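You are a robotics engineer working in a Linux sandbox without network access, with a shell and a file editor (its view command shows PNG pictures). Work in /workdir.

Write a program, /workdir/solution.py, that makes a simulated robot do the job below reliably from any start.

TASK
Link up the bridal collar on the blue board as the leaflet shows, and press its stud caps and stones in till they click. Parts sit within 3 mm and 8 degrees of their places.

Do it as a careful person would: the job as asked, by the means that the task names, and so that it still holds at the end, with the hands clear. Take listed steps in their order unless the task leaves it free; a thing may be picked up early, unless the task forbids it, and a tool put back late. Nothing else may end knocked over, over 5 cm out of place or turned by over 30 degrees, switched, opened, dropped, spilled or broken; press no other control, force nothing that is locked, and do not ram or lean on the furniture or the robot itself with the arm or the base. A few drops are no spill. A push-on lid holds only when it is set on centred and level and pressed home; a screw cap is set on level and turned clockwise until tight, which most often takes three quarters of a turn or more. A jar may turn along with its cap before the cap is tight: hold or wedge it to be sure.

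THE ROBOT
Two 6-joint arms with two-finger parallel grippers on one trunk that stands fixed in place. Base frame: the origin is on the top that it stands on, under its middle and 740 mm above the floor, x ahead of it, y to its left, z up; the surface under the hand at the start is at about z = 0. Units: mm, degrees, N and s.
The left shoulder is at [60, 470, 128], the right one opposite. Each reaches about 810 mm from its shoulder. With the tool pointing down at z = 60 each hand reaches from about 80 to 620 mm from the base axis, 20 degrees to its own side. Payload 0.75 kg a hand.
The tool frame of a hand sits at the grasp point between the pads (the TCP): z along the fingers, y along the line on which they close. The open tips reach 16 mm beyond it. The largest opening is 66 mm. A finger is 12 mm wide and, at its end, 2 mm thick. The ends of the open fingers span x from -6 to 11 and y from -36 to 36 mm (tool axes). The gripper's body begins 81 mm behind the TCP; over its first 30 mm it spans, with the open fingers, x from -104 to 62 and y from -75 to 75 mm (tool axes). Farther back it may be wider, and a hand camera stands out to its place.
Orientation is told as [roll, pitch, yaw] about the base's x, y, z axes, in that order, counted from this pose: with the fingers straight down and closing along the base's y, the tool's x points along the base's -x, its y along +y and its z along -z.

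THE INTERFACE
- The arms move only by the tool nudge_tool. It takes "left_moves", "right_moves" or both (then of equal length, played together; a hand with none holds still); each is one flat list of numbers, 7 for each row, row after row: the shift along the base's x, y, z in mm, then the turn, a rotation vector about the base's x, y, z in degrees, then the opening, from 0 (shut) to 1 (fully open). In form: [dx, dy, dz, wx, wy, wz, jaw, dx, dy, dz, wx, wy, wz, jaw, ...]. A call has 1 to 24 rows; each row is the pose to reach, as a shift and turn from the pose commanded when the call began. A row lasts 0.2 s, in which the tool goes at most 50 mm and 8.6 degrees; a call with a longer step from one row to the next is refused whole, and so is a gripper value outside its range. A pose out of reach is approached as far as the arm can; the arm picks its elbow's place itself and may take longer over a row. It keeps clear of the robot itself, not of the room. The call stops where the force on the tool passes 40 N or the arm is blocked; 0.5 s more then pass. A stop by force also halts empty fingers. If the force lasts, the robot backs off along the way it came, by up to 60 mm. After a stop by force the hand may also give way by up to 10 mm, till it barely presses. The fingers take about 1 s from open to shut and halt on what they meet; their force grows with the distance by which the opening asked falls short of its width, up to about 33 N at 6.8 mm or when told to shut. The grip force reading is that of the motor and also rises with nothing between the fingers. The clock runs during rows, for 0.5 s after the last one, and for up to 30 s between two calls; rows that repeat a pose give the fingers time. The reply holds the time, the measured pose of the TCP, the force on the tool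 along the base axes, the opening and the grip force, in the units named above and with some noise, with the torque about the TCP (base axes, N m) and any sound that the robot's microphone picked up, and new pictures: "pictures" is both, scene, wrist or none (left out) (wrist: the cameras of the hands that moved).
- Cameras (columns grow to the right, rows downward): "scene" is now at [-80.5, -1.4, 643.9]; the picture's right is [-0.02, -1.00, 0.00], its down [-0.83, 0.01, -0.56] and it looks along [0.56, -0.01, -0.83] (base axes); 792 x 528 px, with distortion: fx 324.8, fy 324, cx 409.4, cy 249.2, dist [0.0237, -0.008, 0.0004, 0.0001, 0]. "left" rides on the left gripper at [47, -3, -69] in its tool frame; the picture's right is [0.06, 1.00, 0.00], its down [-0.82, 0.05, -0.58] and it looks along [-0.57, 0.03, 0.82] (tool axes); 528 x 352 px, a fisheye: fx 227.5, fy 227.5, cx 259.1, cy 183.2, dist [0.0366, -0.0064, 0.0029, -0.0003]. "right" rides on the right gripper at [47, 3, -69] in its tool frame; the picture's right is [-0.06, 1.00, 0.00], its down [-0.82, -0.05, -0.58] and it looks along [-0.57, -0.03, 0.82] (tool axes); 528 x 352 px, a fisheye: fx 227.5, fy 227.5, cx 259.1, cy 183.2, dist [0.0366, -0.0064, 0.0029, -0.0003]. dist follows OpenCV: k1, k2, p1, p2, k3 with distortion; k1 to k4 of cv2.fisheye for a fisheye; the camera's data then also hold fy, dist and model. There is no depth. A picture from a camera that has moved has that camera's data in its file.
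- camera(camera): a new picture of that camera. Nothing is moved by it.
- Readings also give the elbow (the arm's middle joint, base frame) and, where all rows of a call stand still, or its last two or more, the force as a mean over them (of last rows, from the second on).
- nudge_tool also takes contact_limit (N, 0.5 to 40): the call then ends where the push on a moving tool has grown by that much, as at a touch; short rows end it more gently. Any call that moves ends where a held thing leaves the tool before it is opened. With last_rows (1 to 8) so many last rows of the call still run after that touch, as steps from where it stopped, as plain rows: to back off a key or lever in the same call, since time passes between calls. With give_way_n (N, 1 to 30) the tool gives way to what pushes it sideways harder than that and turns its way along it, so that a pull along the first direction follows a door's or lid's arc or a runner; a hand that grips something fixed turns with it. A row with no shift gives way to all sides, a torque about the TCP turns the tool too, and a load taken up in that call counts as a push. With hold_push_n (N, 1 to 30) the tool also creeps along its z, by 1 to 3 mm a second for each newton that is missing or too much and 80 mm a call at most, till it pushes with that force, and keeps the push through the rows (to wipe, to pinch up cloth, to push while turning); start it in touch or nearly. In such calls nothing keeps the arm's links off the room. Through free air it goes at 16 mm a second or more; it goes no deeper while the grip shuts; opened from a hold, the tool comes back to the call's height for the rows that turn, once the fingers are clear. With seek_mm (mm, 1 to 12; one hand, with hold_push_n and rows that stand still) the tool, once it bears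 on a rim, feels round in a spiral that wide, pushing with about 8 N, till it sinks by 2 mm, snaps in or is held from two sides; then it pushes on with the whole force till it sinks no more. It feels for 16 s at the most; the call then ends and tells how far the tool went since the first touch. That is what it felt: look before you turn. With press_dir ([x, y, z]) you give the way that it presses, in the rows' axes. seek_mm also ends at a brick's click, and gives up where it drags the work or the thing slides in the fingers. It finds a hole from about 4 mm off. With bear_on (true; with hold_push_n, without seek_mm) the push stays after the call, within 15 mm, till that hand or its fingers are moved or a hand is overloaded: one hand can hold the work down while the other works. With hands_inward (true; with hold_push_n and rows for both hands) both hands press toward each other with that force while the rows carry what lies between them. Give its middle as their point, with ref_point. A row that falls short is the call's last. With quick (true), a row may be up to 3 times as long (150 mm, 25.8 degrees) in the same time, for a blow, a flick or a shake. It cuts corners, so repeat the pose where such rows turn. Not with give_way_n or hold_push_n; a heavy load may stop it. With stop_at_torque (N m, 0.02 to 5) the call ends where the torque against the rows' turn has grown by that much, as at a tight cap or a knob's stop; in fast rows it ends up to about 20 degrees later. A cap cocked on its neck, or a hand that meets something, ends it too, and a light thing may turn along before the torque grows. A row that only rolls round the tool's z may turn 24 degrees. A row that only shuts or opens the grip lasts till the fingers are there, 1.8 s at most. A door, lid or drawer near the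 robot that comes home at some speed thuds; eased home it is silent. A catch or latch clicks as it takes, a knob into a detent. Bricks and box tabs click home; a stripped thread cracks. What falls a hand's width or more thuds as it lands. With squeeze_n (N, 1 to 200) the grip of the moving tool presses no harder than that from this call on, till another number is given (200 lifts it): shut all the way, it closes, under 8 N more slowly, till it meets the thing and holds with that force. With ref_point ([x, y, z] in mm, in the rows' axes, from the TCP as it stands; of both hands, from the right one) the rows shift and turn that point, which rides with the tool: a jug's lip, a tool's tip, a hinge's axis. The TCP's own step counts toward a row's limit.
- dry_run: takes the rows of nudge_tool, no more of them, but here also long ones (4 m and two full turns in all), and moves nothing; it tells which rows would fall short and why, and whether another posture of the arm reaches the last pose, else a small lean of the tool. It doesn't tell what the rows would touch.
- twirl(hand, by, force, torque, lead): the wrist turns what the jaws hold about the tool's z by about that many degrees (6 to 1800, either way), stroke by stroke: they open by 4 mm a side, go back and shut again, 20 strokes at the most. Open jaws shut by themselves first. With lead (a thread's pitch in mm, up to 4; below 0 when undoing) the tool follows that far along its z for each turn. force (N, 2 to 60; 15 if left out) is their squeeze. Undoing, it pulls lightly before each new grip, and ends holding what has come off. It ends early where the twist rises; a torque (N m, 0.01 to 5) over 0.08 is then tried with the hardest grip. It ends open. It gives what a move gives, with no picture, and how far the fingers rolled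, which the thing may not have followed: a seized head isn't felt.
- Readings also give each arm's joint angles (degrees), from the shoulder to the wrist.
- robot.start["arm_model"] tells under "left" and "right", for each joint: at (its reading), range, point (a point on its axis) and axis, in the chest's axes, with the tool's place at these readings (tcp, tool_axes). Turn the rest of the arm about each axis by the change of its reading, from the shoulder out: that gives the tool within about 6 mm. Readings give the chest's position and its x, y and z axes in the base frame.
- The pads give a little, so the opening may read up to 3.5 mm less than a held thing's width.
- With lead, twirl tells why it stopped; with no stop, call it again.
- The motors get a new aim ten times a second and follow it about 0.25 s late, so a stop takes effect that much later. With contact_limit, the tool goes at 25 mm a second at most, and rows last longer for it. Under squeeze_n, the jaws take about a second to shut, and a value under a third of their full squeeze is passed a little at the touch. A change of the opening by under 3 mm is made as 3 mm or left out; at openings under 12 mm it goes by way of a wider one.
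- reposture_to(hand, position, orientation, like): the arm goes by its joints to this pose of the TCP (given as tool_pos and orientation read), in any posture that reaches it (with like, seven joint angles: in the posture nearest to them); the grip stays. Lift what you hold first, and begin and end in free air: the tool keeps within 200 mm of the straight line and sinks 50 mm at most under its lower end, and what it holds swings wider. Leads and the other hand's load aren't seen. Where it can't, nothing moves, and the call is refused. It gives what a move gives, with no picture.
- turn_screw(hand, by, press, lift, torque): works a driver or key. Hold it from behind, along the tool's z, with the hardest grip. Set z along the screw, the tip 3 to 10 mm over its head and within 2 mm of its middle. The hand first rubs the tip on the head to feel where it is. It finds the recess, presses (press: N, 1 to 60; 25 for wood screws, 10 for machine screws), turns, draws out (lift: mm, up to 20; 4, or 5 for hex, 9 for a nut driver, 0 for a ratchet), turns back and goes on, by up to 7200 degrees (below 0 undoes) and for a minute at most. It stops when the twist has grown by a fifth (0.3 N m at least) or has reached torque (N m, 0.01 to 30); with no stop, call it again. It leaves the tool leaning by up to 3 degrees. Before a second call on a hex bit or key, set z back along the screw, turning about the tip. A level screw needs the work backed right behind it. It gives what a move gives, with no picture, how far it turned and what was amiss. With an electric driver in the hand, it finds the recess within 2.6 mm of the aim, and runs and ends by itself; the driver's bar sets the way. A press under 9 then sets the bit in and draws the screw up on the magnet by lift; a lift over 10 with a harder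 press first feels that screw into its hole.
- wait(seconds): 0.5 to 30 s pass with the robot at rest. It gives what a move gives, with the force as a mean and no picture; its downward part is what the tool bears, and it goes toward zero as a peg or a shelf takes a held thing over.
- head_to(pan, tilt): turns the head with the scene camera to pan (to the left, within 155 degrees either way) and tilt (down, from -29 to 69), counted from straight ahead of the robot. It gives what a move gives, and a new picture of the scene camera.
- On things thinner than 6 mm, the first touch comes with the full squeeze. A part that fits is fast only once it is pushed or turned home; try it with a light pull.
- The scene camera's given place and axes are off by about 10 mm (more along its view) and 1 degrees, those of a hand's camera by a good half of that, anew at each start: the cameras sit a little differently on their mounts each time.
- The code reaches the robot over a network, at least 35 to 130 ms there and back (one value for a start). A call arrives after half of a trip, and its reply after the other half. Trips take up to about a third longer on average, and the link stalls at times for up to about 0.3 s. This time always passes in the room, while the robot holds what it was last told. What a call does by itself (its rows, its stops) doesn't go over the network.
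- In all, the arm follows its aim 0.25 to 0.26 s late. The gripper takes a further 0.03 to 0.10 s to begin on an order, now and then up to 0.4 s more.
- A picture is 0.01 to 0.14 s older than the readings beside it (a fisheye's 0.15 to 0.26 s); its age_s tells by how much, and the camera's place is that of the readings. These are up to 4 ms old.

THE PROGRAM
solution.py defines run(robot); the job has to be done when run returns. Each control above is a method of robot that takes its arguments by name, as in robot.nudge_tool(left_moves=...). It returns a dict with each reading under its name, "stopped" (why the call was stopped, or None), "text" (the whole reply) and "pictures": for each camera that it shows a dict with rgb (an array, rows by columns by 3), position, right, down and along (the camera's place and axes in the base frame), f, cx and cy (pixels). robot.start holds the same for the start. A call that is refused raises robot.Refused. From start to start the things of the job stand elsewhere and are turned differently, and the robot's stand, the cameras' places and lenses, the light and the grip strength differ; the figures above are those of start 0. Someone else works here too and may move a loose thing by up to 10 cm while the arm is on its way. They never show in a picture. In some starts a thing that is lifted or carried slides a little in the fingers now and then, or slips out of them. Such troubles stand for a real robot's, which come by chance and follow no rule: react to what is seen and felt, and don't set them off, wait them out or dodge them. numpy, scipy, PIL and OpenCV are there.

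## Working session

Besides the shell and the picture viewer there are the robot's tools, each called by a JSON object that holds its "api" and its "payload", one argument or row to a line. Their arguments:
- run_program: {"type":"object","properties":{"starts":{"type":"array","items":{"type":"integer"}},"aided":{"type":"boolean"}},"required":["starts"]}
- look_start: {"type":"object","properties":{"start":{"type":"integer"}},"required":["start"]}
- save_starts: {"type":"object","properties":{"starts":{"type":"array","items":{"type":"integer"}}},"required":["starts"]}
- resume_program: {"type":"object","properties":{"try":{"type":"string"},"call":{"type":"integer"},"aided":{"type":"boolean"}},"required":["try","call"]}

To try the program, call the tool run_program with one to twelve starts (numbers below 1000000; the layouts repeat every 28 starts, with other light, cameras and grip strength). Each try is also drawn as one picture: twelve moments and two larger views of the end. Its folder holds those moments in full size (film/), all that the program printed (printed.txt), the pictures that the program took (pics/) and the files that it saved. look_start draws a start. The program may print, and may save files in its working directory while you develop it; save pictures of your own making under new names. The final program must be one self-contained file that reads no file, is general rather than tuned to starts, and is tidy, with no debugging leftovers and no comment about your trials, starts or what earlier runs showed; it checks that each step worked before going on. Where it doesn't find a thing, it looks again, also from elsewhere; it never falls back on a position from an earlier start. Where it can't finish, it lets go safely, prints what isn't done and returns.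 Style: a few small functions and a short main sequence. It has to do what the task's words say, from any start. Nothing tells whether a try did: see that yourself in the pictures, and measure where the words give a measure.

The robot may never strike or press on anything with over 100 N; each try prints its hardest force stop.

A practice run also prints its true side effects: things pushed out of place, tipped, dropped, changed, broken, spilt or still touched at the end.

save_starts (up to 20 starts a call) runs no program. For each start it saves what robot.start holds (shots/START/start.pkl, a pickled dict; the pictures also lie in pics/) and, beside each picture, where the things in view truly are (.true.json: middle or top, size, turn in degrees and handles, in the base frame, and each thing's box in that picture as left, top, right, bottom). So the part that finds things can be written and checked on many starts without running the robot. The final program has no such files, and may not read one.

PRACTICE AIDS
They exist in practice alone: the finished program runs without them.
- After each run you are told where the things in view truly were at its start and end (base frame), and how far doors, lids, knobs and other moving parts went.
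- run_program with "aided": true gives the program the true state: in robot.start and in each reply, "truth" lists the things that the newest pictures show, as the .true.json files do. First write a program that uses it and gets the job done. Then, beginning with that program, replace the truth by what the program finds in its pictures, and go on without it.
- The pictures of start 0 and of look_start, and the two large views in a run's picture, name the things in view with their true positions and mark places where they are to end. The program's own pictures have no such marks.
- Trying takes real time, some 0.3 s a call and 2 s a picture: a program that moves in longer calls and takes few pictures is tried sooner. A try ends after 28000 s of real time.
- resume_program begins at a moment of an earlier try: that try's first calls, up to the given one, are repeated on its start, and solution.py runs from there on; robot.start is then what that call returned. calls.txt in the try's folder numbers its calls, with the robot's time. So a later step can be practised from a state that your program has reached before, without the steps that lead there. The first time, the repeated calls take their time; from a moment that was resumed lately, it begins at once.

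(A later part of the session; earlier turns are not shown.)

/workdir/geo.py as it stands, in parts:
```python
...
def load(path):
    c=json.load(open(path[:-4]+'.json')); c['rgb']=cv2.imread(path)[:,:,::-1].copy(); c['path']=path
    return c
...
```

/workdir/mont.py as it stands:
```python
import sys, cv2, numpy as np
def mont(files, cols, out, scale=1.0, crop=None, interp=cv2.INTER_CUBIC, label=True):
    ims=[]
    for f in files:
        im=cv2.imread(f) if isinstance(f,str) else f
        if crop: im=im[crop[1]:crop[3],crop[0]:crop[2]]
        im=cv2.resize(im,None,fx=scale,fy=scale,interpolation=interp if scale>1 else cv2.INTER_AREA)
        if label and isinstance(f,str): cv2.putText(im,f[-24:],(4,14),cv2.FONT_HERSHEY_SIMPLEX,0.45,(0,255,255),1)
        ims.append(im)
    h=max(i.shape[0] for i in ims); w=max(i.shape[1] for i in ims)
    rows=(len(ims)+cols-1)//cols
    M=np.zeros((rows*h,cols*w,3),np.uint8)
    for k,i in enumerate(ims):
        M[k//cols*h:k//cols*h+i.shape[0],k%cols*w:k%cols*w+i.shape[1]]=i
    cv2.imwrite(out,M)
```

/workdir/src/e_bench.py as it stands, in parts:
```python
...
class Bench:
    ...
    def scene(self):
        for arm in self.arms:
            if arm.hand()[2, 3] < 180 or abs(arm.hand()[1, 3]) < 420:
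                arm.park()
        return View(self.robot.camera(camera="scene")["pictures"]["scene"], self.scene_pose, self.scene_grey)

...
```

```bash
cd /workdir && cat src/d_arm.py src/e_bench.py
```

```text
# ---------------------------------------------------------------- one arm

LINKS = ((0, 0, 0), (0, 0, 0), (59.55, 0, 300), (0, 0, 300), (0, 0, 0), (0, 0, 0))
JOINT_AXES = np.eye(3)[[2, 1, 1, 2, 1, 2]]
WRIST, TOOL_POINT = np.array([2.7, 0, 216.3]), np.array([2.7, 0, 16.6])     # in the hand's frame
FULL_OPENING, FULL_STRETCH, SAFE_HEIGHT, LANE = 66.0, 594.0, 70.0, (230.0, 320.0)


def camera_pose(picture):
    T = pose(picture["position"])
    T[:3, :3] = Rotation.from_matrix(np.transpose([picture[axis] for axis in ("right", "down", "along")])).as_matrix()
    return T


class Arm:
    """An arm that is moved by its joint angles, with their errors and their play made up for."""

    def __init__(self, robot, side):
        self.robot, self.side = robot, side
        self.shoulder = np.array([60.0, 470.0 if side == "left" else -470.0, 128.0])
        self.base, self.offsets, self.flange = np.eye(4), np.zeros(6), np.eye(4)
        self.play = np.array([[0.0, half] for half in (0.2, 1.0, 0.45, 0.3, 0.3, 0.3)])      # middle, half width
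        self.play_doubt = np.array([np.diag([0.3, 0.3 * half]) ** 2 for half in self.play[:, 1]])
        self.opening, self.grey, self.heard = FULL_OPENING, (100, 100, 100), ""
        self.read(robot.start)
        self.aim = self.q.copy()
        self.mount = inv(self.hand()) @ camera_pose(robot.start["pictures"][side])

    def forward(self, q):
        T = pose(self.shoulder)
        for link, axis, angle in zip(LINKS, JOINT_AXES, q):
            T = T @ pose(link, axis * angle)
        return T @ pose(turn=(0, 180, 0)) @ pose(-WRIST)

    def inverse(self, T, limit=1000.0):
        x, y, z = carry(T, WRIST) - self.shoulder
        upper, fore, kink = np.linalg.norm(LINKS[2]), LINKS[3][2], np.arctan2(LINKS[2][0], LINKS[2][2])
        out = min(np.hypot(x, y), np.sqrt(limit ** 2 - z ** 2))
        bend = np.arccos(np.clip((out ** 2 + z ** 2 - upper ** 2 - fore ** 2) / (2 * upper * fore), -1, 1))
        lift = np.arctan2(out, z) - np.arctan2(fore * np.sin(bend), upper + fore * np.cos(bend))
        q = np.degrees([np.arctan2(y, x), lift - kink, bend + kink])
        R = inv(pose(turn=(0, 0, q[0])) @ pose(turn=(0, q[1] + q[2], 0))) @ T @ pose(turn=(0, 180, 0))
        return np.r_[q, np.degrees([np.arctan2(R[1, 2], R[0, 2]), np.arccos(R[2, 2]), np.arctan2(R[2, 1], -R[2, 0])])]

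    def hand(self, q=None):
        """Where the hand truly is."""
        return self.base @ self.forward((self.q if q is None else q) + self.offsets) @ self.flange

    def joints(self, T):
        """The joint readings that put the hand at T, or as near to it as the arm stretches."""
        return self.inverse(inv(self.base) @ T @ inv(self.flange), FULL_STRETCH) - self.offsets

    def stretch(self, T):
        return np.linalg.norm(carry(inv(self.base) @ T, WRIST) - self.shoulder)

    def bearing(self, point):
        x, y, _ = point - carry(self.base, self.shoulder)
        return np.degrees(np.arctan2(y, x))

    def read(self, reply):
        T = pose(reply[self.side + "_tool_pos"])
        T[:3, :3] = Rotation.from_euler("xyz", reply[self.side + "_orientation"], degrees=True).as_matrix()
        self.q = self.inverse(T @ pose(-TOOL_POINT))
        self.width = reply[self.side + "_grip_width"]
        self.force = np.array(reply[self.side + "_contact_force"])
        self.heard += reply["text"]

    def look(self, masked=True):
        view = View(self.robot.camera(camera=self.side)["pictures"][self.side], self.hand() @ self.mount, self.grey)
        for side in (1, -1) if masked else ():
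            view.hide(carry(self.hand(), (FINGER_HULL + (0, self.width / 2, 0)) * (1, side, 1)))
        return view

    def command(self, aims, **options):
        """Play a list of joint aims, split into rows and calls of the allowed length."""
        def tool(q):
            return self.forward(q) @ pose(TOOL_POINT)
        poses = [tool(self.aim)]
        for aim in aims:
            step = gap(tool(aim), poses[-1])
            count = int(max(np.linalg.norm(step[:3]) / 42, np.linalg.norm(step[3:]) / 7.8)) + 1
            poses += [tool(q) for q in np.linspace(self.aim, aim, count + 1)[1:]]
            self.aim = np.array(aim)
        for first in range(0, len(poses) - 1, 24):
            rows = [np.r_[gap(T, poses[first]), self.opening / FULL_OPENING] for T in poses[first + 1:first + 25]]
            reply = self.robot.nudge_tool(**{self.side + "_moves": np.ravel(rows).tolist()}, **options)
            self.read(reply)
            if reply["stopped"]:
                self.aim = self.q + self.play[:, 0]
                raise Trouble(f"the {self.side} arm was stopped: {reply['stopped']}")

    def follow(self, path, free=True):
        """Lead the joints through a list of angles, each aim set beyond its angle by the joint's play."""
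        start, last, lead, way, aims = self.q, self.q, self.aim - self.q, np.zeros(6), []
        for q in path:
            way = np.where(abs(q - last) > 0.01, np.sign(q - last), way)
            lead = np.where(way != 0, self.play[:, 0] + way * self.play[:, 1], lead)
            aims.append(q + lead)
            last = q
        self.command(aims + aims[-1:])
        if free:
            self.learn_play(way, np.linalg.norm(self.q[:3] - start[:3]))

    def learn_play(self, way, travel):
        for j, (half, doubt) in enumerate(zip(self.play[:, 1], self.play_doubt)):
            doubt += np.diag([1.0, 0.3]) * 0.001 * (1 + min(travel, 40)) * half
            row = np.array([1, way[j]]) * abs(way[j])
            gain = doubt @ row / (row @ doubt @ row + 0.02 * half)
            self.play[j] += gain * (self.aim[j] - self.q[j] - row @ self.play[j])
            self.play[j, 1] = np.clip(self.play[j, 1], 0.05, 2.0)
            doubt -= np.outer(gain, row @ doubt)

    def route(self, poses, step):
        """Joint angles along straight lines through some poses, with the wrist turning evenly."""
        path, A = [self.q], self.hand()
        for B in poses:
            qa, qb = path[-1], self.joints(B)
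            ends = carry(A, WRIST), carry(B, WRIST)
            count = int(max(np.linalg.norm(ends[1] - ends[0]) / step, abs(qb - qa)[3:].max() / 7)) + 1
            for wrist, even in zip(np.linspace(*ends, count + 1)[1:], np.linspace(qa, qb, count + 1)[1:]):
                q = np.r_[self.joints(pose(wrist - carry(B, WRIST)) @ B)[:3], even[3:]]
                q[4] += (even - q)[1:3].sum()
                path.append(q)
            A = B
        return path[1:]

    def go(self, T, within=2.0, via=(), step=35.0):
        """Move the hand to T, and mend its place till it is that near; tell if it is."""
        self.follow(self.route([*via, T], step))
        goal = self.joints(T)
        for _ in range(6):
            miss = gap(self.hand(goal), self.hand())
            if np.linalg.norm(miss[:3] * (1, 1, 0.7)) < within and abs(miss[3:]).max() < 0.5 + within / 2:
                return True
            self.follow([np.where(abs(goal - self.q) > (0.04, 0.06, 0.08, 0.15, 0.15, 0.4), goal, self.q)])
        return False

    def travel(self, T, within=3.0):
        """Move to T above the things on the table, and do the long moves and the turns in the clear lane."""
        ends = [raised(S, max(SAFE_HEIGHT - S[2, 3], 0)) for S in (self.hand(), T)]
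        lane = [pose((np.clip(S[0, 3], *LANE) - S[0, 3], 0, 0)) @ S for S in ends]
        way = gap(T, self.hand())
        near = np.linalg.norm(way[:2]) < 45 and abs(self.joints(T) - self.q)[3:].max() < 20
        return self.go(T, within, [] if near else [ends[0], *lane, ends[1]])

    def set_opening(self, opening):
        self.opening = min(opening, FULL_OPENING)
        self.command([self.aim] * 2)

    def park(self):
        self.travel(flat(300, self.shoulder[1], 210), 30)

    def calibrate(self, sightings):
        """Fit the arm's errors to pairs of joint readings and true camera poses."""
        spread = np.array([25, 25, 5, 3] + [3] * 4 + [1, 1, 1, 0.5, 0.5, 3])

        def misses(x):
            errors = x * spread
            self.base = pose(self.shoulder) @ flat(*errors[:4]) @ pose(-self.shoulder)
            self.offsets, self.flange = np.r_[0, errors[4:8], 0], pose(errors[8:11], errors[11:])
            return np.concatenate([x] + [gap(self.hand(q) @ self.mount, T) / np.repeat([0.4, 0.15], 3)
                                         for q, T in sightings])
        return abs(misses(optimize.least_squares(misses, np.zeros(14), loss="soft_l1", f_scale=3).x)[14:]).max()


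# ---------------------------------------------------------------- the bench

def grey_of(view, y):
    """The colour of the bare table as this view's camera sees it."""
    return np.nanmedian(view.from_above((280, y, 0), (130, 110), 4)[1], (0, 1)) * 100


class Bench:
    """The arms and all that is known of the table. Its frame is the one in which the board was first seen."""

    def __init__(self, robot):
        self.robot = robot
        self.arms = [Arm(robot, side) for side in ("left", "right")]
        self.laid, self.seated = {}, []         # the plates on the board by name; the caps and stones in them

    def survey(self):
        for arm in self.arms:
            arm.park()
        picture = self.robot.head_to(pan=0, tilt=62)["pictures"]["scene"]
        self.scene_grey = grey_of(View(picture, camera_pose(picture)), -330)
        view = View(picture, camera_pose(picture), self.scene_grey)
        T, share = spot_board(view)
        if share < 0.6:
            raise Trouble("the blue board is not in sight")
        self.board = flat(*T[:2, 3], FELT_HEIGHT, yaw_of(T))
        self.scene_pose = view.T = self.board @ inv(T) @ view.T
        self.leaflets = spot_leaflets(view, self.board)

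    def scene(self):
        for arm in self.arms:
            if arm.hand()[2, 3] < 180 or abs(arm.hand()[1, 3]) < 420:
                arm.park()
        return View(self.robot.camera(camera="scene")["pictures"]["scene"], self.scene_pose, self.scene_grey)

    def on_felt(self, T, margin=0.0):
        return (abs(carry(inv(self.board), T[:3, 3])[:2]) < FELT + margin).all()

    def loose(self, view, part, middle, half):
        """Where a view seems to show a part lying free, on the table or on the felt; the likeliest first."""
        spot, feet, found = spot_plate if isinstance(part, Plate) else spot_round, self.leaflets[self.leaflets[:, 2] == 0], []
        for height in (0, FELT_HEIGHT):
            for score, T in spot(view, part, (*middle, height), half):
                behind = ((abs(feet[:, 1] - T[1, 3]) < 5) & (feet[:, 0] < T[0, 3])).any()
                used = any(np.linalg.norm(gap(T, S)[:2]) < 12 for _, S in [*self.laid.values(), *self.seated])
                if (self.on_felt(T) if height else not self.on_felt(T, 8)) and not behind and not used:
                    found.append((score, T))
        return [T for _, T in sorted(found, key=lambda hit: -hit[0])]

    def obstacles(self, arm):
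        rim = carry(self.board, np.concatenate([FELT_EDGE.points * size for size in (1.01, 1.07)]) + (0, 0, 3))
        own = [ring((0, 0, 0), 35, range(0, 330, 15)), ring((0, 0, 0), 55, [15]),
               ring(arm.shoulder * (1, 1, 0), 80, range(0, 180, 15)), ring(arm.shoulder * (1, 1, 0), 112, [20])]
        placed = [ring(T[:3, 3], part.radius, [part.height - 4]) for part, T in self.seated]
        return np.concatenate([self.leaflets, rim, carry(arm.base, np.concatenate(own)), *placed])


def tie_to_fingers(arm):
    """Find where the hand's camera sits from the edges of its own fingers."""
    view = arm.look(masked=False)
    T, share = fit([view], finger_edges(FULL_OPENING), arm.hand(), (5, 5, 7, 0.7, 0.7, 0.7), (30, 20, 10, 5, 3, 2, 2))
    if share > 0.7:
        arm.mount = inv(T) @ view.T
    return share > 0.7


def tie_to_board(bench, arm):
    """Look at the board from several postures and fit the arm's errors to what is seen."""
    middle, sightings = bench.board[:3, 3], []
    bearing = arm.bearing(middle)
    distance = np.linalg.norm((middle - arm.shoulder)[:2])
    for back, aside, height, lean, roll, turn in ((60, 0, 170, 12, 0, 0), (150, 0, 130, 30, 0, 0), (40, 50, 110, 5, -18, 30),
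                                                  (40, -50, 110, 5, 18, -30), (0, 20, 75, 0, 0, -80), (0, -20, 75, 0, 0, 80),
                                                  (20, 0, 70, 0, 0, 0), (110, 0, 220, 15, 0, 0), (90, 0, 70, 40, 0, 0)):
        T = flat(*middle[:2], height, bearing) @ pose((-max(back, distance - 540), aside, 0))
        T = T @ pose(turn=(0, -lean, 0)) @ pose(turn=(roll, 0, 0)) @ flat(0, 0, 0, turn)
        if clearance(T, FULL_OPENING, bench.obstacles(arm)) < 20:
            continue
        arm.travel(T, 30)
        view = arm.look()
        if not sightings and not tie_to_fingers(arm):
            continue
        view.T = arm.hand() @ arm.mount
        B, _ = fit([view], FELT_EDGE, bench.board, (20, 20, 20, 4, 4, 4), (45, 25, 12, 6, 3))
        B, share = fit([view], MARKS, B, (3, 3, 3, 1, 1, 1), (5, 3, 2, 2))
        if share > 0.7:
            sightings.append((arm.q, bench.board @ inv(B) @ view.T))
            worst = arm.calibrate(sightings)
    if len(sightings) < 5 or worst > 8:
        raise Trouble(f"the {arm.side} camera could not be tied to the board")
    note("calibrated", arm.side, len(sightings), worst, gap(arm.base, np.eye(4)), arm.offsets, gap(arm.flange, np.eye(4)))
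    arm.sightings = sightings
```

```bash
cd /workdir && cat src/f_fetch.py src/g_job.py src/z_dev.py dev.py
```

```text
# ---------------------------------------------------------------- fetching a part

UNFIT = 50.0


def strain(arm, hand, opening, obstacles):
    """How awkward a hand pose is; UNFIT or more where it is out of reach or touches something."""
    stretch, roll = arm.stretch(raised(hand, 15)), abs(arm.joints(hand)[5])
    room = clearance(hand, opening, obstacles)
    return (0.06 * max(stretch - 560, 0) + 0.006 * roll + 0.6 * max(10 - room, 0) + 0.3 * tilt_of(hand)
            + UNFIT * (stretch > FULL_STRETCH or roll > 165 or room < -1))


def grasps(part):
    """Hand poses in a part's frame, upright or leaning back for more reach."""
    return [flat(*part.grip, yaw) @ pose((0, 0, lean / 25), (0, -lean, 0)) @ pose((2.5 * (lean > 0), 0, 0))
            for yaw in part.yaws for lean in (0, 10, 20, 30, 40)]


def best_grasp(bench, arm, part, T, clutter=(), place=None):
    """The strain and the pose of the best grasp on a part at T; a plate's has to suit its place, too."""
    obstacles = np.concatenate([bench.obstacles(arm), *clutter])
    obstacles = obstacles[np.linalg.norm(obstacles - T[:3, 3], axis=1) < 260]
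    rated = []
    for grasp in grasps(part):
        cost = strain(arm, T @ grasp, part.width + 12, np.r_[obstacles, [(0, 0, -999)]])
        if place is not None and cost < UNFIT:
            cost += min(strain(arm, place @ grasp, part.width + 6, bench.obstacles(arm)), 12)
        rated.append((cost, grasp))
    return min(rated, key=lambda pair: pair[0])


def measure(view, part, T, doubt=3.0):
    """The pose of a part that lies near T, or None."""
    if isinstance(part, Plate):
        T, share = fit([view], part, T, (doubt, doubt, 1.5, 1, 1, doubt))
    else:
        T, share = fit([view], part, T, (doubt, doubt, 0, 0, 0, 0))
    note("measure", part.name, gap(T, np.eye(4)), share)
    return T if share > 0.72 else None


def clutter_round(view, part, T):
    """Points on whatever stands near a part."""
    for hull in part.hulls:
        view.hide(carry(T, hull), 5)
    points, colours = view.from_above(T[:3, 3] + (0, 0, 6), 45)
    odd = np.nan_to_num(colours - np.nanmedian(colours, (0, 1)))
    standing = ndimage.binary_opening((np.ptp(odd, axis=-1) > 0.22) | (odd.min(-1) > 0.35), np.ones((4, 4)))
    return points[::2, ::2][standing[::2, ::2]] + (0, 0, 6)


def inspect(bench, arm, part, T):
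    """Look at the spot T from close by; the part's pose and the clutter round it, or None."""
    cost, grasp = best_grasp(bench, arm, part, T)
    arm.opening = FULL_OPENING
    arm.travel(raised(T @ grasp, 60), 8)
    view = arm.look()
    for guess in bench.loose(view, part, T[:2, 3], 90)[:2]:
        seen = measure(view, part, guess)
        if seen is not None:
            return seen, clutter_round(view, part, seen)


def in_hand(arm, part, held):
    """The pose of the held part in the hand as it is now."""
    if arm.width < part.width - 4:
        raise Trouble(f"the {part.name} is not in the fingers")
    spread = (1.5, 1, 1.5, 2, 4, 3) if isinstance(part, Plate) else (1, 0.3, 0.2, 0, 0, 0)
    T, share = fit([arm.look()], part, arm.hand() @ held, spread)
    note("in hand", part.name, gap(inv(arm.hand()) @ T, held), share, arm.width)
    if share < 0.5:
        raise Trouble(f"the {part.name} has shifted in the fingers")
    return inv(arm.hand()) @ T


def pick(bench, arm, part, T, clutter, place):
    """Take the part at T and lift it; its pose in the hand."""
    cost, grasp = best_grasp(bench, arm, part, T, [clutter], place)
    note("grasp", arm.side, cost, gap(grasp, np.eye(4)), len(clutter))
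    if cost >= UNFIT:
        raise Trouble(f"no way to grip the {part.name}")
    arm.opening = part.width + 12
    arm.travel(raised(T @ grasp, 20), 2)
    for within in (1.2, None):
        T = measure(arm.look(), part, T)
        if T is None:
            raise Trouble(f"the {part.name} is no longer there")
        if within:
            arm.go(T @ grasp, within, step=10)
    note("at grasp", gap(inv(T) @ arm.hand(), grasp))
    arm.set_opening(0)
    held = in_hand(arm, part, inv(arm.hand()) @ T)
    arm.go(raised(arm.hand(), 25), 10, step=10)
    return in_hand(arm, part, held)


def let_go(arm):
    arm.set_opening(arm.width + 8)
    arm.go(raised(arm.hand(), 30), 10, step=10)


def set_down(arm, part, held, T, within=0.8):
    """Carry the held part to T, lower it there and let go."""
    arm.travel(raised(T, 24) @ inv(held), 2)
    held = in_hand(arm, part, held)
    ok = arm.go(raised(T, 11 if part is LINK else 7) @ inv(held), within, step=10)
    note("above", ok, gap(arm.hand() @ held, T))
    arm.follow(arm.route([raised(T, 0.3) @ inv(held)], 2.5), free=False)
    note("down", gap(arm.hand() @ held, T), arm.force)
    let_go(arm)


def hand_over(bench, giver, taker, part, held):
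    """Put the held part on a free piece of the felt that the taker reaches well; its pose there."""
    taken = [(plate, bench.board @ place) for name, (plate, place) in PLACES.items() if plate is not LINK or name in bench.laid]
    obstacles, rated = bench.obstacles(giver), []
    for x, y, yaw in np.ndindex(21, 17, 12):
        T = bench.board @ flat(10 * x - 100, 10 * y - 80, 0, 30 * yaw)
        rim = carry(T, np.insert(part.rim, 2, 0, 1))
        if (abs(carry(inv(bench.board), rim)[:, :2]) < FELT - 6).all() and giver.stretch(T @ inv(held)) < FULL_STRETCH:
            room = min(plate.distance(carry(inv(S), rim)) for plate, S in taken)
            if room > 6:
                reach = max(taker.stretch(T @ flat(*part.grip)) - 540, 0)
                rated.append((strain(giver, T @ inv(held), part.width + 12, obstacles) + 0.1 * reach - 0.1 * min(room, 20), T))
    cost, T = min(rated, key=lambda pair: pair[0], default=(UNFIT, None))
    note("hand over", cost, len(rated))
    if cost >= UNFIT - 5:
        raise Trouble(f"no room to pass the {part.name} on")
    set_down(giver, part, held, T, 2)
    return T


def fetch(bench, part, place):
    """Find a part and bring it, upright, into a hand that reaches its place; that arm and the part's pose in it."""
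    reach = {arm: arm.stretch(raised(place @ flat(*part.grip), 15)) for arm in bench.arms}
    nearest = min(reach, key=reach.get)
    for T in bench.loose(bench.scene(), part, (290, 0), (340, 560))[:4]:
        arm = min(bench.arms, key=lambda arm: best_grasp(bench, arm, part, T)[0] + 8 * (reach[arm] > 580))
        seen = inspect(bench, arm, part, T)
        if seen:
            break
    else:
        raise Trouble(f"the {part.name} was not found")
    held = pick(bench, arm, part, *seen, place if isinstance(part, Plate) else None)
    if tilt_of(held) > 5 or (reach[arm] > 580 and arm is not nearest):
        T = hand_over(bench, arm, nearest, part, held)
        if arm is not nearest:
            arm.park()
        arm, seen = nearest, inspect(bench, nearest, part, T)
        if not seen:
            raise Trouble(f"the {part.name} was lost on the board")
        held = pick(bench, arm, part, *seen, place if isinstance(part, Plate) else None)
    return arm, held


# ---------------------------------------------------------------- the job

def place_of(bench, name):
    """Where a plate is to go; a link goes by the studs as they stand."""
    part, place = PLACES[name]
    T = bench.board @ place
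    if part is LINK:
        studs = np.concatenate([carry(S, plate.studs) for plate, S in bench.laid.values()])
        a, b = (studs[np.linalg.norm(studs - carry(T, (side * LUG, 0, 0)), axis=1).argmin()] for side in (-1, 1))
        note("studs apart", np.linalg.norm(a - b))
        T = flat(*(a + b)[:2] / 2, FELT_HEIGHT, np.degrees(np.arctan2(*(b - a)[1::-1])))
    return T


def lay_plate(bench, name):
    part, place = PLACES[name][0], place_of(bench, name)
    arm, held = fetch(bench, part, place)
    set_down(arm, part, held, place)
    arm.set_opening(FULL_OPENING)
    T = measure(arm.look(), part, place)
    note("LAID", name, gap(T, place), gap(inv(bench.board) @ T, PLACES[name][1]))
    bench.laid[name] = part, flat(*T[:2, 3], FELT_HEIGHT, yaw_of(T))


def run(robot):
    bench = Bench(robot)
    bench.survey()
    for arm in bench.arms:
        arm.grey = grey_of(arm.look(), 0.75 * arm.shoulder[1])
        tie_to_board(bench, arm)
        arm.park()
    for name in PLACES:
        lay_plate(bench, name)
    bench.scene()


# ---- development logging
import pickle as _pickle, time as _time, traceback as _tb, sys as _sys
LOG, FITS = [], []


def note(*a):
    print('[%d]' % (len(LOG) - 1), *[round(float(x), 2) if isinstance(x, (float, np.floating)) else x for x in a])


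class _Rec:
    def __init__(self, robot):
        self._r = robot
        self.start = robot.start
        self.Refused = robot.Refused
        self._keep('start', {}, robot.start)

    def _keep(self, name, kw, r):
        d = dict(r)
        d['pictures'] = {c: {k: v for k, v in p.items() if k != 'rgb'} for c, p in (r.get('pictures') or {}).items()}
        for p in (r.get('pictures') or {}).values():
            p['call'] = len(LOG)
        LOG.append((name, kw, d))
        extra = [l for l in r['text'].split('\n') if l and not l.startswith(('t:', 'left_', 'right_', 'left joints', 'right joints', 'chest', 'head', 'pictures'))]
        if extra and name not in ('camera', 'start'):
            print('  [%d t=%s]' % (len(LOG) - 1, r.get('t')), extra)

    def __getattr__(self, name):
        def call(**kw):
            r = getattr(self._r, name)(**kw)
            self._keep(name, kw, r)
            return r
        return call


_fit, _run = fit, run


def fit(views, shape, start, spread, *a, **k):
    T, share = _fit(views, shape, start, spread, *a, **k)
    FITS.append(dict(calls=[v.lens.get('call') for v in views], poses=[v.T for v in views], shape=getattr(shape, 'name', shape.shade), start=start, T=T,
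                     share=share, spread=spread, by=_sys._getframe(1).f_code.co_name, grey=[(v.lens['rgb'].mean((0, 1)) / v.rgb.mean((0, 1))) for v in views],
                     hidden=[cv2.imencode('.png', v.hidden)[1] for v in views]))
    return T, share


def run(robot):
    np.set_printoptions(precision=2, suppress=True, linewidth=200)
    try:
        _run(_Rec(robot))
    finally:
        _pickle.dump(LOG, open('log.pkl', 'wb'))
        _pickle.dump(FITS, open('fits.pkl', 'wb'))
        print('cpu', round(_time.process_time(), 1))
import geo, json, time, sys, glob, pickle
for f in 'a_head b_parts c_sight d_arm'.split(): exec(open(f'src/{f}.py').read())
from mont import mont
from plot import plot
np.set_printoptions(precision=2,suppress=True,linewidth=200)
SH={p.name:p for p in (PENDANT,LEFT_END,RIGHT_END,LINK,CAP,WHITE,RED,BLUE,GREEN)}; SH.update(line=MARKS,blue=FELT_EDGE,dark=finger_edges(66))
def show(v,items,centre=None,half=60,scale=4,gain=110):
    im=np.clip(v.rgb*gain,0,255).astype(np.uint8); im[...,2][v.hidden>0]//=2
    im=cv2.resize(im,None,fx=scale,fy=scale,interpolation=cv2.INTER_CUBIC)
    for k,(shape,T) in enumerate(items):
        P=shape if isinstance(shape,np.ndarray) else shape.outline(carry(inv(T),v.T[:3,3]))[0]
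        for u in v.pixels(carry(T,P)): cv2.circle(im,tuple(((u+.5)*scale-.5).round().astype(int)),1,[(255,0,255),(0,255,255),(255,255,255)][k%3],-1)
    if centre is not None:
        im=cv2.getRectSubPix(im,(2*half*scale,)*2,tuple(float(round(a)) for a in (v.pixels(centre)+.5)*scale))
    return im[:,:,::-1].copy()
class Run:
    def __init__(s,n):
        s.dir=glob.glob(f'runs/{n}*')[0]; s.log=pickle.load(open(s.dir+'/log.pkl','rb')); s.fits=pickle.load(open(s.dir+'/fits.pkl','rb'))
        fs=[f for f in sorted(glob.glob(s.dir+'/pics/*.png'),key=lambda f:int(f.split('/')[-1].split('_')[0])) if not f.split('/')[-1].startswith('000_')]
        cs=[i for i,l in enumerate(s.log) if i for c in l[2]['pictures']]; s.file=dict(zip(cs,fs))
    def view(s,f,k=0):
        v=View(geo.load(s.file[f['calls'][k]]),f['poses'][k],f['grey'][k]); v.hidden=cv2.imdecode(f['hidden'][k],0); return v
    def tile(s,f,half=None,size=300):
        sh=SH[f['shape']]; half=half or (30 if isinstance(sh,Round) else 100); v=s.view(f,-1)
        im=show(v,[(sh,f['T'])],carry(f['T'],(0,0,6) if isinstance(sh,Round) else (0,-15,0)),half,max(1,round(size/2/half))); im=cv2.resize(im,(size,size),interpolation=cv2.INTER_AREA)
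        cv2.putText(im,'%d %s %.2f'%(f['calls'][-1],f['by'],f['share']),(3,13),0,.45,(0,255,255)); return im
    def joints(s,side):
        class R: start=dict(s.log[0][2],pictures={side:s.log[0][2]['pictures'][side]})
        A=Arm(R,side); C=A.forward(A.q)@pose(TOOL_POINT); out=[]
        for i,(name,kw,r) in enumerate(s.log):
            if side+'_moves' in kw:
                for m in np.array(kw[side+'_moves']).reshape(-1,7):
                    T=C.copy(); T[:3,:3]=pose(turn=m[3:6])[:3,:3]@C[:3,:3]; T[:3,3]+=m[:3]
                C=T; A.read(r); out.append((i,A.inverse(C@pose(-TOOL_POINT)),A.q.copy(),r))
                if r['stopped']: C=A.forward(A.q)@pose(TOOL_POINT)
        return A,out
```

```bash
cd /workdir && cat runs/014_start1/printed.txt | head -150; ls runs/014_start1 runs/014_start1/film
```

```text
[23] calibrated left 8 1.3 [ 6.34 -3.01 -0.44  0.    0.    1.35] [ 0.   -0.25 -0.16 -2.31  0.27  0.  ] [-0.3   0.17  0.92 -0.21 -0.22 -1.88]
[43] calibrated right 8 1.91 [-0.05 -5.19  1.31  0.    0.    0.6 ] [ 0.   -0.08  0.02  0.49 -0.56  0.  ] [-0.43  0.11  0.84  0.2  -0.1  -0.29]
[47] measure pendant plate [ 235.22  168.22   -0.48    0.01   -0.55 -147.15] 0.99
[47] grasp left 0.56 [  0.  -33.    3.2   0.    0.   60. ] 0
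[49] measure pendant plate [ 234.9   167.97   -0.06    0.4    -1.05 -146.98] 0.97
[51] measure pendant plate [ 235.17  168.06    0.29    0.82   -0.97 -146.91] 0.93
[51] at grasp [-0.65 -0.21  0.17 -0.02 -0.7  -0.05]
[53] in hand pendant plate [ 0.85  0.27  0.25  0.08  0.43 -0.63] 0.96 14.8
[55] in hand pendant plate [-0.04  0.12  0.05  0.1   0.17 -0.03] 0.97 15.1
[59] in hand pendant plate [-0.07 -0.14 -0.01 -0.5  -0.22 -0.01] 0.97 14.8
[66] above False [ 0.42  0.07  5.61 -0.23 -0.23  0.01]
[67] down [ 0.28 -0.6   0.23 -0.14 -0.28  0.03] [ 2.  -1.2  2.5]
[71] measure pendant plate [228.64 -32.29  16.24   0.77  -0.29 -89.33] 0.99
[71] LAID pendant [ 0.21 -0.53 -1.26  0.31 -0.67  0.12] [ 0.53  0.21 -1.26  0.68  0.3   0.12]
[75] measure right end plate [349.62 197.38  -0.53  -0.01  -0.09 -85.15] 0.97
[75] grasp left 12.15 [ 0.  -7.9  3.2  0.   0.  60. ] 0
[78] measure right end plate [349.66 197.46   0.15   0.1   -0.27 -85.23] 0.93
[80] measure right end plate [349.64 197.32   0.62   0.17  -0.79 -85.19] 0.92
[80] at grasp [-0.36  1.13  0.26 -0.01  0.41 -0.08]
[82] in hand right end plate [ 0.    0.37 -0.13  0.4  -0.01  1.23] 0.9 17.7
[84] in hand right end plate [-0.02  0.01 -0.12  0.26 -0.34  0.09] 0.9 17.7
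[84] hand over -1.77 215
[88] in hand right end plate [-0.1   0.01  0.09  0.23 -0.02  0.16] 0.92 17.7
[91] above True [-0.22  0.95  4.86  0.12  0.12  0.43]
[92] down [ 0.62  0.44  1.05  0.05 -0.16  0.36] [ 1.  -2.4  1.6]
[98] measure right end plate [ 310.41   -9.87   16.14    0.37   -0.07 -119.37] 0.96
[98] grasp right 0.68 [  0.   -7.9   3.2   0.    0.  120. ] 0
[100] measure right end plate [ 311.56  -10.22   16.21    0.42   -0.17 -119.26] 0.87
[108] measure right end plate [ 311.32   -9.64   16.43    0.41   -0.27 -119.27] 0.85
[108] at grasp [-0.29  1.68  1.82  0.28  0.27  0.24]
[110] in hand right end plate [-2.19  0.15 -0.11 -0.04 -0.01 -0.91] 0.84 17.7
[113] in hand right end plate [-0.09  0.03  0.21  0.12 -0.08  0.09] 0.81 17.7
[117] in hand right end plate [ 0.08  0.05 -0.18 -0.3  -0.4  -0.07] 0.81 17.7
[124] above False [-0.39  2.8   9.69  0.59 -0.18  0.38]
[125] down [ 0.57  0.06 -0.06 -0.02 -0.15 -0.23] [0.4 1.8 2.2]
[129] measure right end plate [ 281.91 -113.72   16.41   -0.19    0.24  -25.5 ] 0.97
[129] LAID right end [ 0.89  0.32 -1.09 -0.13  0.28 -0.16] [-0.31  0.89 -1.09 -0.28 -0.13 -0.16]
[133] measure left end plate [407.04 310.11  -0.15  -0.22  -0.22 163.28] 0.98
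[133] grasp left 0.55 [  0.   -7.9   3.2   0.    0.  120. ] 0
[136] measure left end plate [407.27 310.12   0.4   -0.43  -0.07 163.34] 0.94
[140] measure left end plate [407.8  309.24   0.57  -0.37   0.35 163.58] 0.94
[140] at grasp [ 0.22 -1.54  0.23 -0.45  0.22 -0.24]
[142] in hand left end plate [ 1.03 -0.29  0.24 -0.09  0.05  0.35] 0.95 17.7
[144] in hand left end plate [-0.06  0.04 -0.11 -0.27 -0.46  0.01] 0.96 17.7
[146] in hand left end plate [ 0.05  0.04  0.04  0.02 -0.39 -0.11] 0.98 17.7
[151] above True [-0.12  0.73  6.55  0.1  -0.02  0.11]
[152] down [ 0.26  0.1  -0.64  0.02  0.02  0.15] [ 0.3 -2.9  3.9]
[156] measure left end plate [ 279.31   51.14   16.09    0.05   -0.42 -153.6 ] 0.97
[156] LAID left end [-0.11 -0.37 -1.41 -0.29 -0.11 -0.05] [ 0.37 -0.12 -1.41  0.1  -0.29 -0.05]
[156] studs apart 51.93
[162] measure link plate [103.63 312.43  -0.19  -0.09  -0.92 134.47] 0.8
[162] grasp right 64.74 [  0.   -7.9   3.2   0.    0.  -60. ] 0
cpu 10.6
Traceback (most recent call last):
  File "solution.py", line 848, in run
    _run(_Rec(robot))
    ~~~~^^^^^^^^^^^^^
  File "solution.py", line 796, in run
    lay_plate(bench, name)
    ~~~~~~~~~^^^^^^^^^^^^^
  File "solution.py", line 780, in lay_plate
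    arm, held = fetch(bench, part, place)
                ~~~~~^^^^^^^^^^^^^^^^^^^^
  File "solution.py", line 752, in fetch
    held = pick(bench, arm, part, *seen, place if isinstance(part, Plate) else None)
  File "solution.py", line 689, in pick
    raise Trouble(f"no way to grip the {part.name}")
<run_path>.Trouble: no way to grip the link plate
runs/014_start1:
calls.txt
film
film.png
fits.pkl
log.pkl
pics
printed.txt
solution.py

runs/014_start1/film:
00_0s.png
01_12s.png
02_38s.png
03_58s.png
04_77s.png
05_94s.png
06_120s.png
07_135s.png
08_162s.png
09_192s.png
10_231s.png
11_255s.png
```

View /workdir/runs/014_start1/film.png

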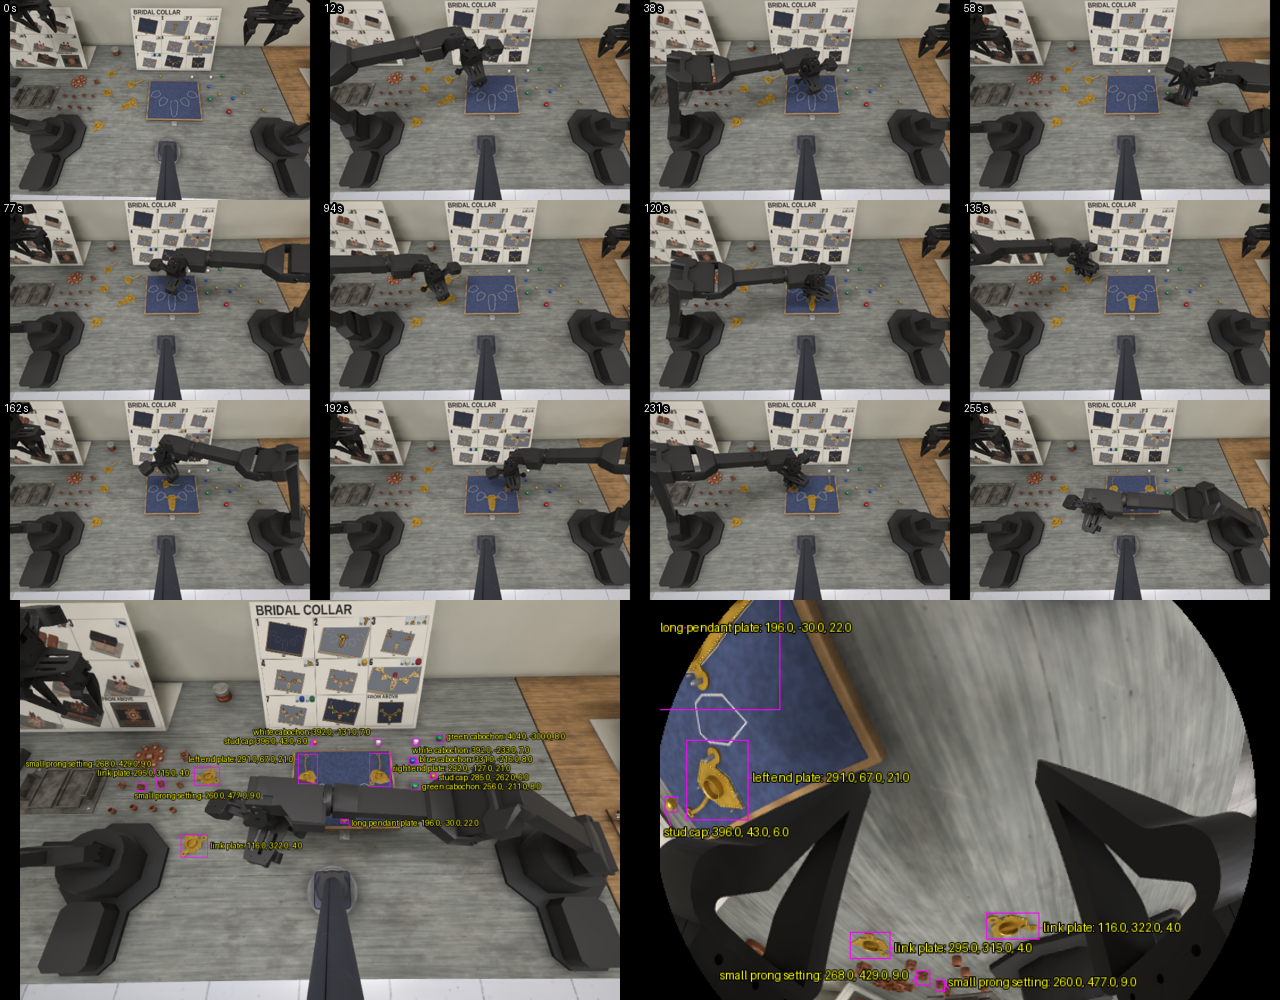

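View /workdir/start0/pics/000_scene.png

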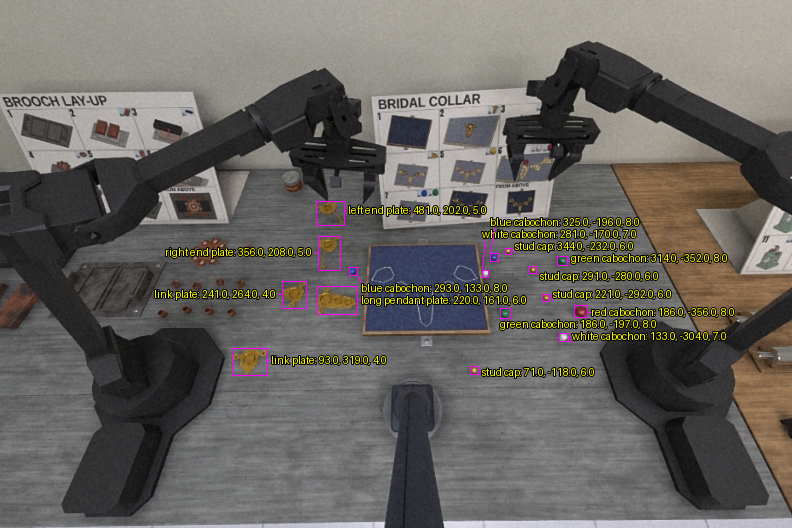

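```bash
cd /workdir && python -c "
import json,glob,collections
d=collections.defaultdict(list)
for f in glob.glob('shots/*/pics/*scene.true.json'):
    j=json.load(open(f))
    L=j if isinstance(j,list) else j.get('things',j)
    for t in L:
        d[t['name']].append(t)
for k,v in d.items():
    print(k,len(v),{kk:vv for kk,vv in v[0].items() if kk!='name'}, set(tuple(t.get('size',())) for t in v) if len(set(tuple(t.get('size',())) for t in v))<6 else 'many')
"; ls *.py; sed -n 1,80p ba_plate.py
```

```text
long pendant plate 28 {'centre': [235.0, 167.0, 6.0], 'size': [66.0, 86.0, 11.0], 'yaw': -165.0, 'tilt': 0, 'foot_top_z': [0.0, 11.0], 'box': [277, 195, 329, 228]} {(66.0, 86.0, 11.0)}
left end plate 28 {'centre': [248.0, 283.0, 5.0], 'size': [99.0, 61.0, 12.0], 'yaw': 9.0, 'tilt': 0, 'foot_top_z': [-1.0, 11.0], 'box': [217, 189, 253, 242]} {(99.0, 61.0, 12.0)}
right end plate 28 {'centre': [352.0, 177.0, 5.0], 'size': [99.0, 61.0, 12.0], 'yaw': -86.0, 'tilt': 0, 'foot_top_z': [-1.0, 11.0], 'box': [273, 143, 327, 175]} {(99.0, 61.0, 12.0)}
link plate 56 {'centre': [-1.0, 135.0, 4.0], 'size': [66.0, 50.0, 8.0], 'yaw': 163.0, 'tilt': 0, 'foot_top_z': [0.0, 8.0], 'box': [299, 335, 334, 380]} {(66.0, 50.0, 8.0)}
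stud cap 112 {'centre': [408.0, -196.0, 6.0], 'size': [12.0, 12.0, 11.0], 'yaw': -68.0, 'tilt': 0, 'foot_top_z': [0.0, 11.0], 'box': [495, 122, 502, 130]} {(12.0, 12.0, 11.0)}
red cabochon 28 {'centre': [270.0, -421.0, 8.0], 'size': [22.0, 22.0, 16.0], 'yaw': 126.0, 'tilt': 0, 'foot_top_z': [0.0, 16.0], 'box': [629, 174, 645, 189]} {(22.0, 22.0, 16.0)}
white cabochon 56 {'centre': [164.0, -230.0, 7.0], 'size': [13.0, 13.0, 14.0], 'yaw': -154.0, 'tilt': 0, 'foot_top_z': [0.0, 14.0], 'box': [534, 236, 544, 246]} {(13.0, 13.0, 14.0)}
green cabochon 56 {'centre': [196.0, -337.0, 8.0], 'size': [19.0, 19.0, 16.0], 'yaw': -92.0, 'tilt': 0, 'foot_top_z': [0.0, 16.0], 'box': [593, 215, 607, 228]} {(19.0, 19.0, 16.0)}
blue cabochon 56 {'centre': [254.0, -229.0, 8.0], 'size': [16.0, 16.0, 15.0], 'yaw': 101.0, 'tilt': 0, 'foot_top_z': [0.0, 15.0], 'box': [524, 189, 535, 200]} {(16.0, 16.0, 15.0)}
armfit.py
ba_board.py
ba_fing.py
ba_plate.py
bezfit.py
dev.py
explib.py
geo.py
jl.py
mont.py
ov.py
plot.py
solution.py
t_main.py
t_scene.py
t_servo.py
t_w2.py
t_wrist.py
from geo import *
import ba_board as bb
x,_,_=pickle.load(open('ba_board.pkl','rb'))
P=bb.polys(x)
pend=np.array([(11,12),(17,3),(17,-22),(11,-64),(0,-74),(-11,-64),(-17,-22),(-17,3),(-11,12)],float)
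link=np.array([(-11,12),(11,12),(17,3),(17,-18),(0,-38),(-17,-18),(-17,3)],float)
def R2(a): a=np.radians(a); return np.array([[np.cos(a),-np.sin(a)],[np.sin(a),np.cos(a)]])
def f(p):
    return np.r_[(P[0]*p[0]-pend-(0,p[1])).ravel(),(P[1]*p[0]-link@R2(p[4]).T-p[2:4]).ravel(),(np.roll(P[3],-1,0)*p[0]-link@R2(p[7]).T-p[5:7]).ravel()]
r=least_squares(f,[1.05,-23,-50,-10,-32,-80,20,-64]); print(r.x.round(4).tolist(),np.abs(r.fun).max()); p=r.x
for L in (26.5,27,27.5):
    print(L,(-L,p[1]),p[2:4]+R2(p[4])@(L,0),p[2:4]+R2(p[4])@(-L,0),p[5:7]+R2(p[7])@(L,0))
print(P[5]*p[0])
W=pickle.load(open('cams005.pkl','rb'))
pp='runs/005_start1/pics/'
def seg(a,b,z0,z1,n,m=1.0):
    a=np.array(a,float);b=np.array(b,float);L=np.linalg.norm(b-a);t=np.linspace(m/L,1-m/L,n)[:,None];d=(b-a)/L
    return np.c_[a+(b-a)*t,np.tile([-d[1],d[0],z0,z1],(n,1))]
def arc(c,r,a0,a1,z0,z1,n,s=1):
    a=np.radians(np.linspace(a0,a1,n)); return np.c_[c[0]+r*np.cos(a),c[1]+r*np.sin(a),s*np.cos(a),s*np.sin(a),0*a+z0,0*a+z1]
names='t grow L rl nw lz0 lz1 rh ringx ringy ringr ringz0 ringz1 plz1 tipL tipP'.split()
x0=np.array([2,0,26.5,6.5,3.5,2,4,2.7,61,20,5.5,0,2,2,-38,-74.])
def shape(kind,x):
    t,g,L,rl,nw,lz0,lz1,rh,rx,ry,rr,rz0,rz1,plz1,tl,tp=x
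    H=[(0,12),(11,12),(17,3)],([(17,-5),(17,-22),(11,-64),(0,tp)] if kind=='pendant' else [(17,-5),(17,-18),(0,tl)])
    S=[seg(a,b,0,t,n) for h in H for a,b,n in zip(h,h[1:],(7,10,8) if h is H[1] else (7,5))]
    S=np.concatenate(S); S[:,:2]+=g*S[:,2:4]
    z=(lz0,lz1) if kind=='link' else (0,plz1)
    lug=np.r_[arc((L,0),rl,-130,130,*z,20),seg((17.5,nw),(21,nw),*z,2),seg((21,-nw),(17.5,-nw),*z,2)]
    if kind=='link': lug=np.r_[lug,arc((L,0),rh,0,330,*z,12,-1)]
    m=np.array([-1,1,-1,1,1,1])
    if kind in('pendant','link'): return np.r_[S,S*m,lug,lug*m]
    A=np.r_[S,S*m,lug*m,arc((rx,ry),rr,-120,190,rz0,rz1,16)]
    return A if kind=='right' else A*m
def pts(S,T):
    cam=inv(T)[:3,3]; z=np.where(((cam[:2]-S[:,:2])*S[:,2:4]).sum(1)>0,S[:,4],S[:,5])
    return np.c_[S[:,:2],z]
def measure(c,T,S,w):
    Pn=pts(S,T); uv=proj(c,app(T,Pn)); t=proj(c,app(T,Pn+0.1*np.c_[S[:,3],-S[:,2],0*S[:,0]]))-uv; t/=np.linalg.norm(t,axis=1)[:,None]; n=np.c_[t[:,1],-t[:,0]]
    o=proj(c,app(T,Pn+0.1*np.c_[S[:,2:4],0*S[:,0]]))-uv; n*=np.sign((n*o).sum(1))[:,None]
    s=np.arange(-w-4,w+4.01,0.25); Q=uv[:,None]+n[:,None]*s[None,:,None]
    im=c['rgb'].astype(np.float32); Y=im[...,0]-im[...,2]
    pr=ndi.map_coordinates(Y,[Q[...,1],Q[...,0]],order=1)
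    f=-ndi.gaussian_filter1d(pr,3,axis=1,order=1)*4; f[:,:16]=0; f[:,-16:]=0
    i=f.argmax(1).clip(1,len(s)-2); r=np.arange(len(i)); a,b,cc=f[r,i-1],f[r,i],f[r,i+1]
    off=s[i]+0.25*0.5*(a-cc)/(a-2*b+cc-1e-9)
    ok=(b>12)&(np.abs(off)<w-0.3)&(ndi.map_coordinates(im.sum(2),[Q[:,-8,1],Q[:,-8,0]],order=1)>140)
    return ok,uv+n*off[:,None],n
D=[]
for kind,ns,cen,yaw,o in (('pendant',(7,11,15,18,22,26,30,33,37),(220,197),-148,(0.5,32.5)),('link',(45,49,53,56,60,63,67,71,75),(295,315),77,(-0.5,13)),('right',(82,86,90,93,97,101,105,108,112),(344,181),-86,(-16,8)),('left',(119,123,126,130,133,137,140,144,147),(428,313),163,(16,8))):
    for n in ns:
        fn=pp+f'{n:03d}_left.png'; D.append([kind,load(fn),inv(W[fn])@mk((*cen,0),(0,0,yaw))@mk((*o,0))])
upd=bb.upd
x=x0.copy()
for it,w in enumerate((8,5,3,2,2,2)):
    M=[measure(c,T,shape(k,x),w) for k,c,T in D]
    def res(i,T,x):
        ok,q,n=M[i]; return ((proj(D[i][1],app(T,pts(shape(D[i][0],x),T)))-q)*n).sum(1)[ok]
    for gn in range(3):
        nx=len(x); H=np.zeros((nx+6*len(D),)*2); g=np.zeros(len(H)); rs=[]
        for i,(k,c,T) in enumerate(D):
            r=res(i,T,x); rs.append(r)
            J=np.stack([(res(i,T,x+np.eye(nx)[k]*1e-4)-r)/1e-4 for k in range(nx)]+[(res(i,T@mk(*(np.eye(6)[k]*1e-4).reshape(2,3)),x)-r)/1e-4 for k in range(6)],1).clip(-20,20)
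            Wt=1/(1+(r/(0.2*w))**2); idx=np.r_[:nx,nx+6*i:nx+6*i+6]
            H[np.ix_(idx,idx)]+=J.T@(J*Wt[:,None]); g[idx]+=J.T@(Wt*r)
            if it<2: H[idx[-4:-1],idx[-4:-1]]+=30
        H+=np.eye(len(H))*1e-2
        if it<1: H[:nx,:nx]+=np.eye(nx)*1e3
        d=-np.linalg.solve(H,g); x+=d[:nx]
        for i in range(len(D)): D[i][2]=D[i][2]@mk(*d[nx+6*i:nx+6*i+6].reshape(2,3))
print(dict(zip(names,x.round(2).tolist())))
for (k,c,T),r in zip(D,rs):
    A=W[c['path']]@T; print(k,c['path'][-12:],len(r),round(1.48*np.median(np.abs(r)),2),A[:3,3],Rot.from_matrix(A[:3,:3]).as_euler('zyx',degrees=True))
pickle.dump([(k,c['path'],T) for k,c,T in D],open('ba_plate.pkl','wb'))
```

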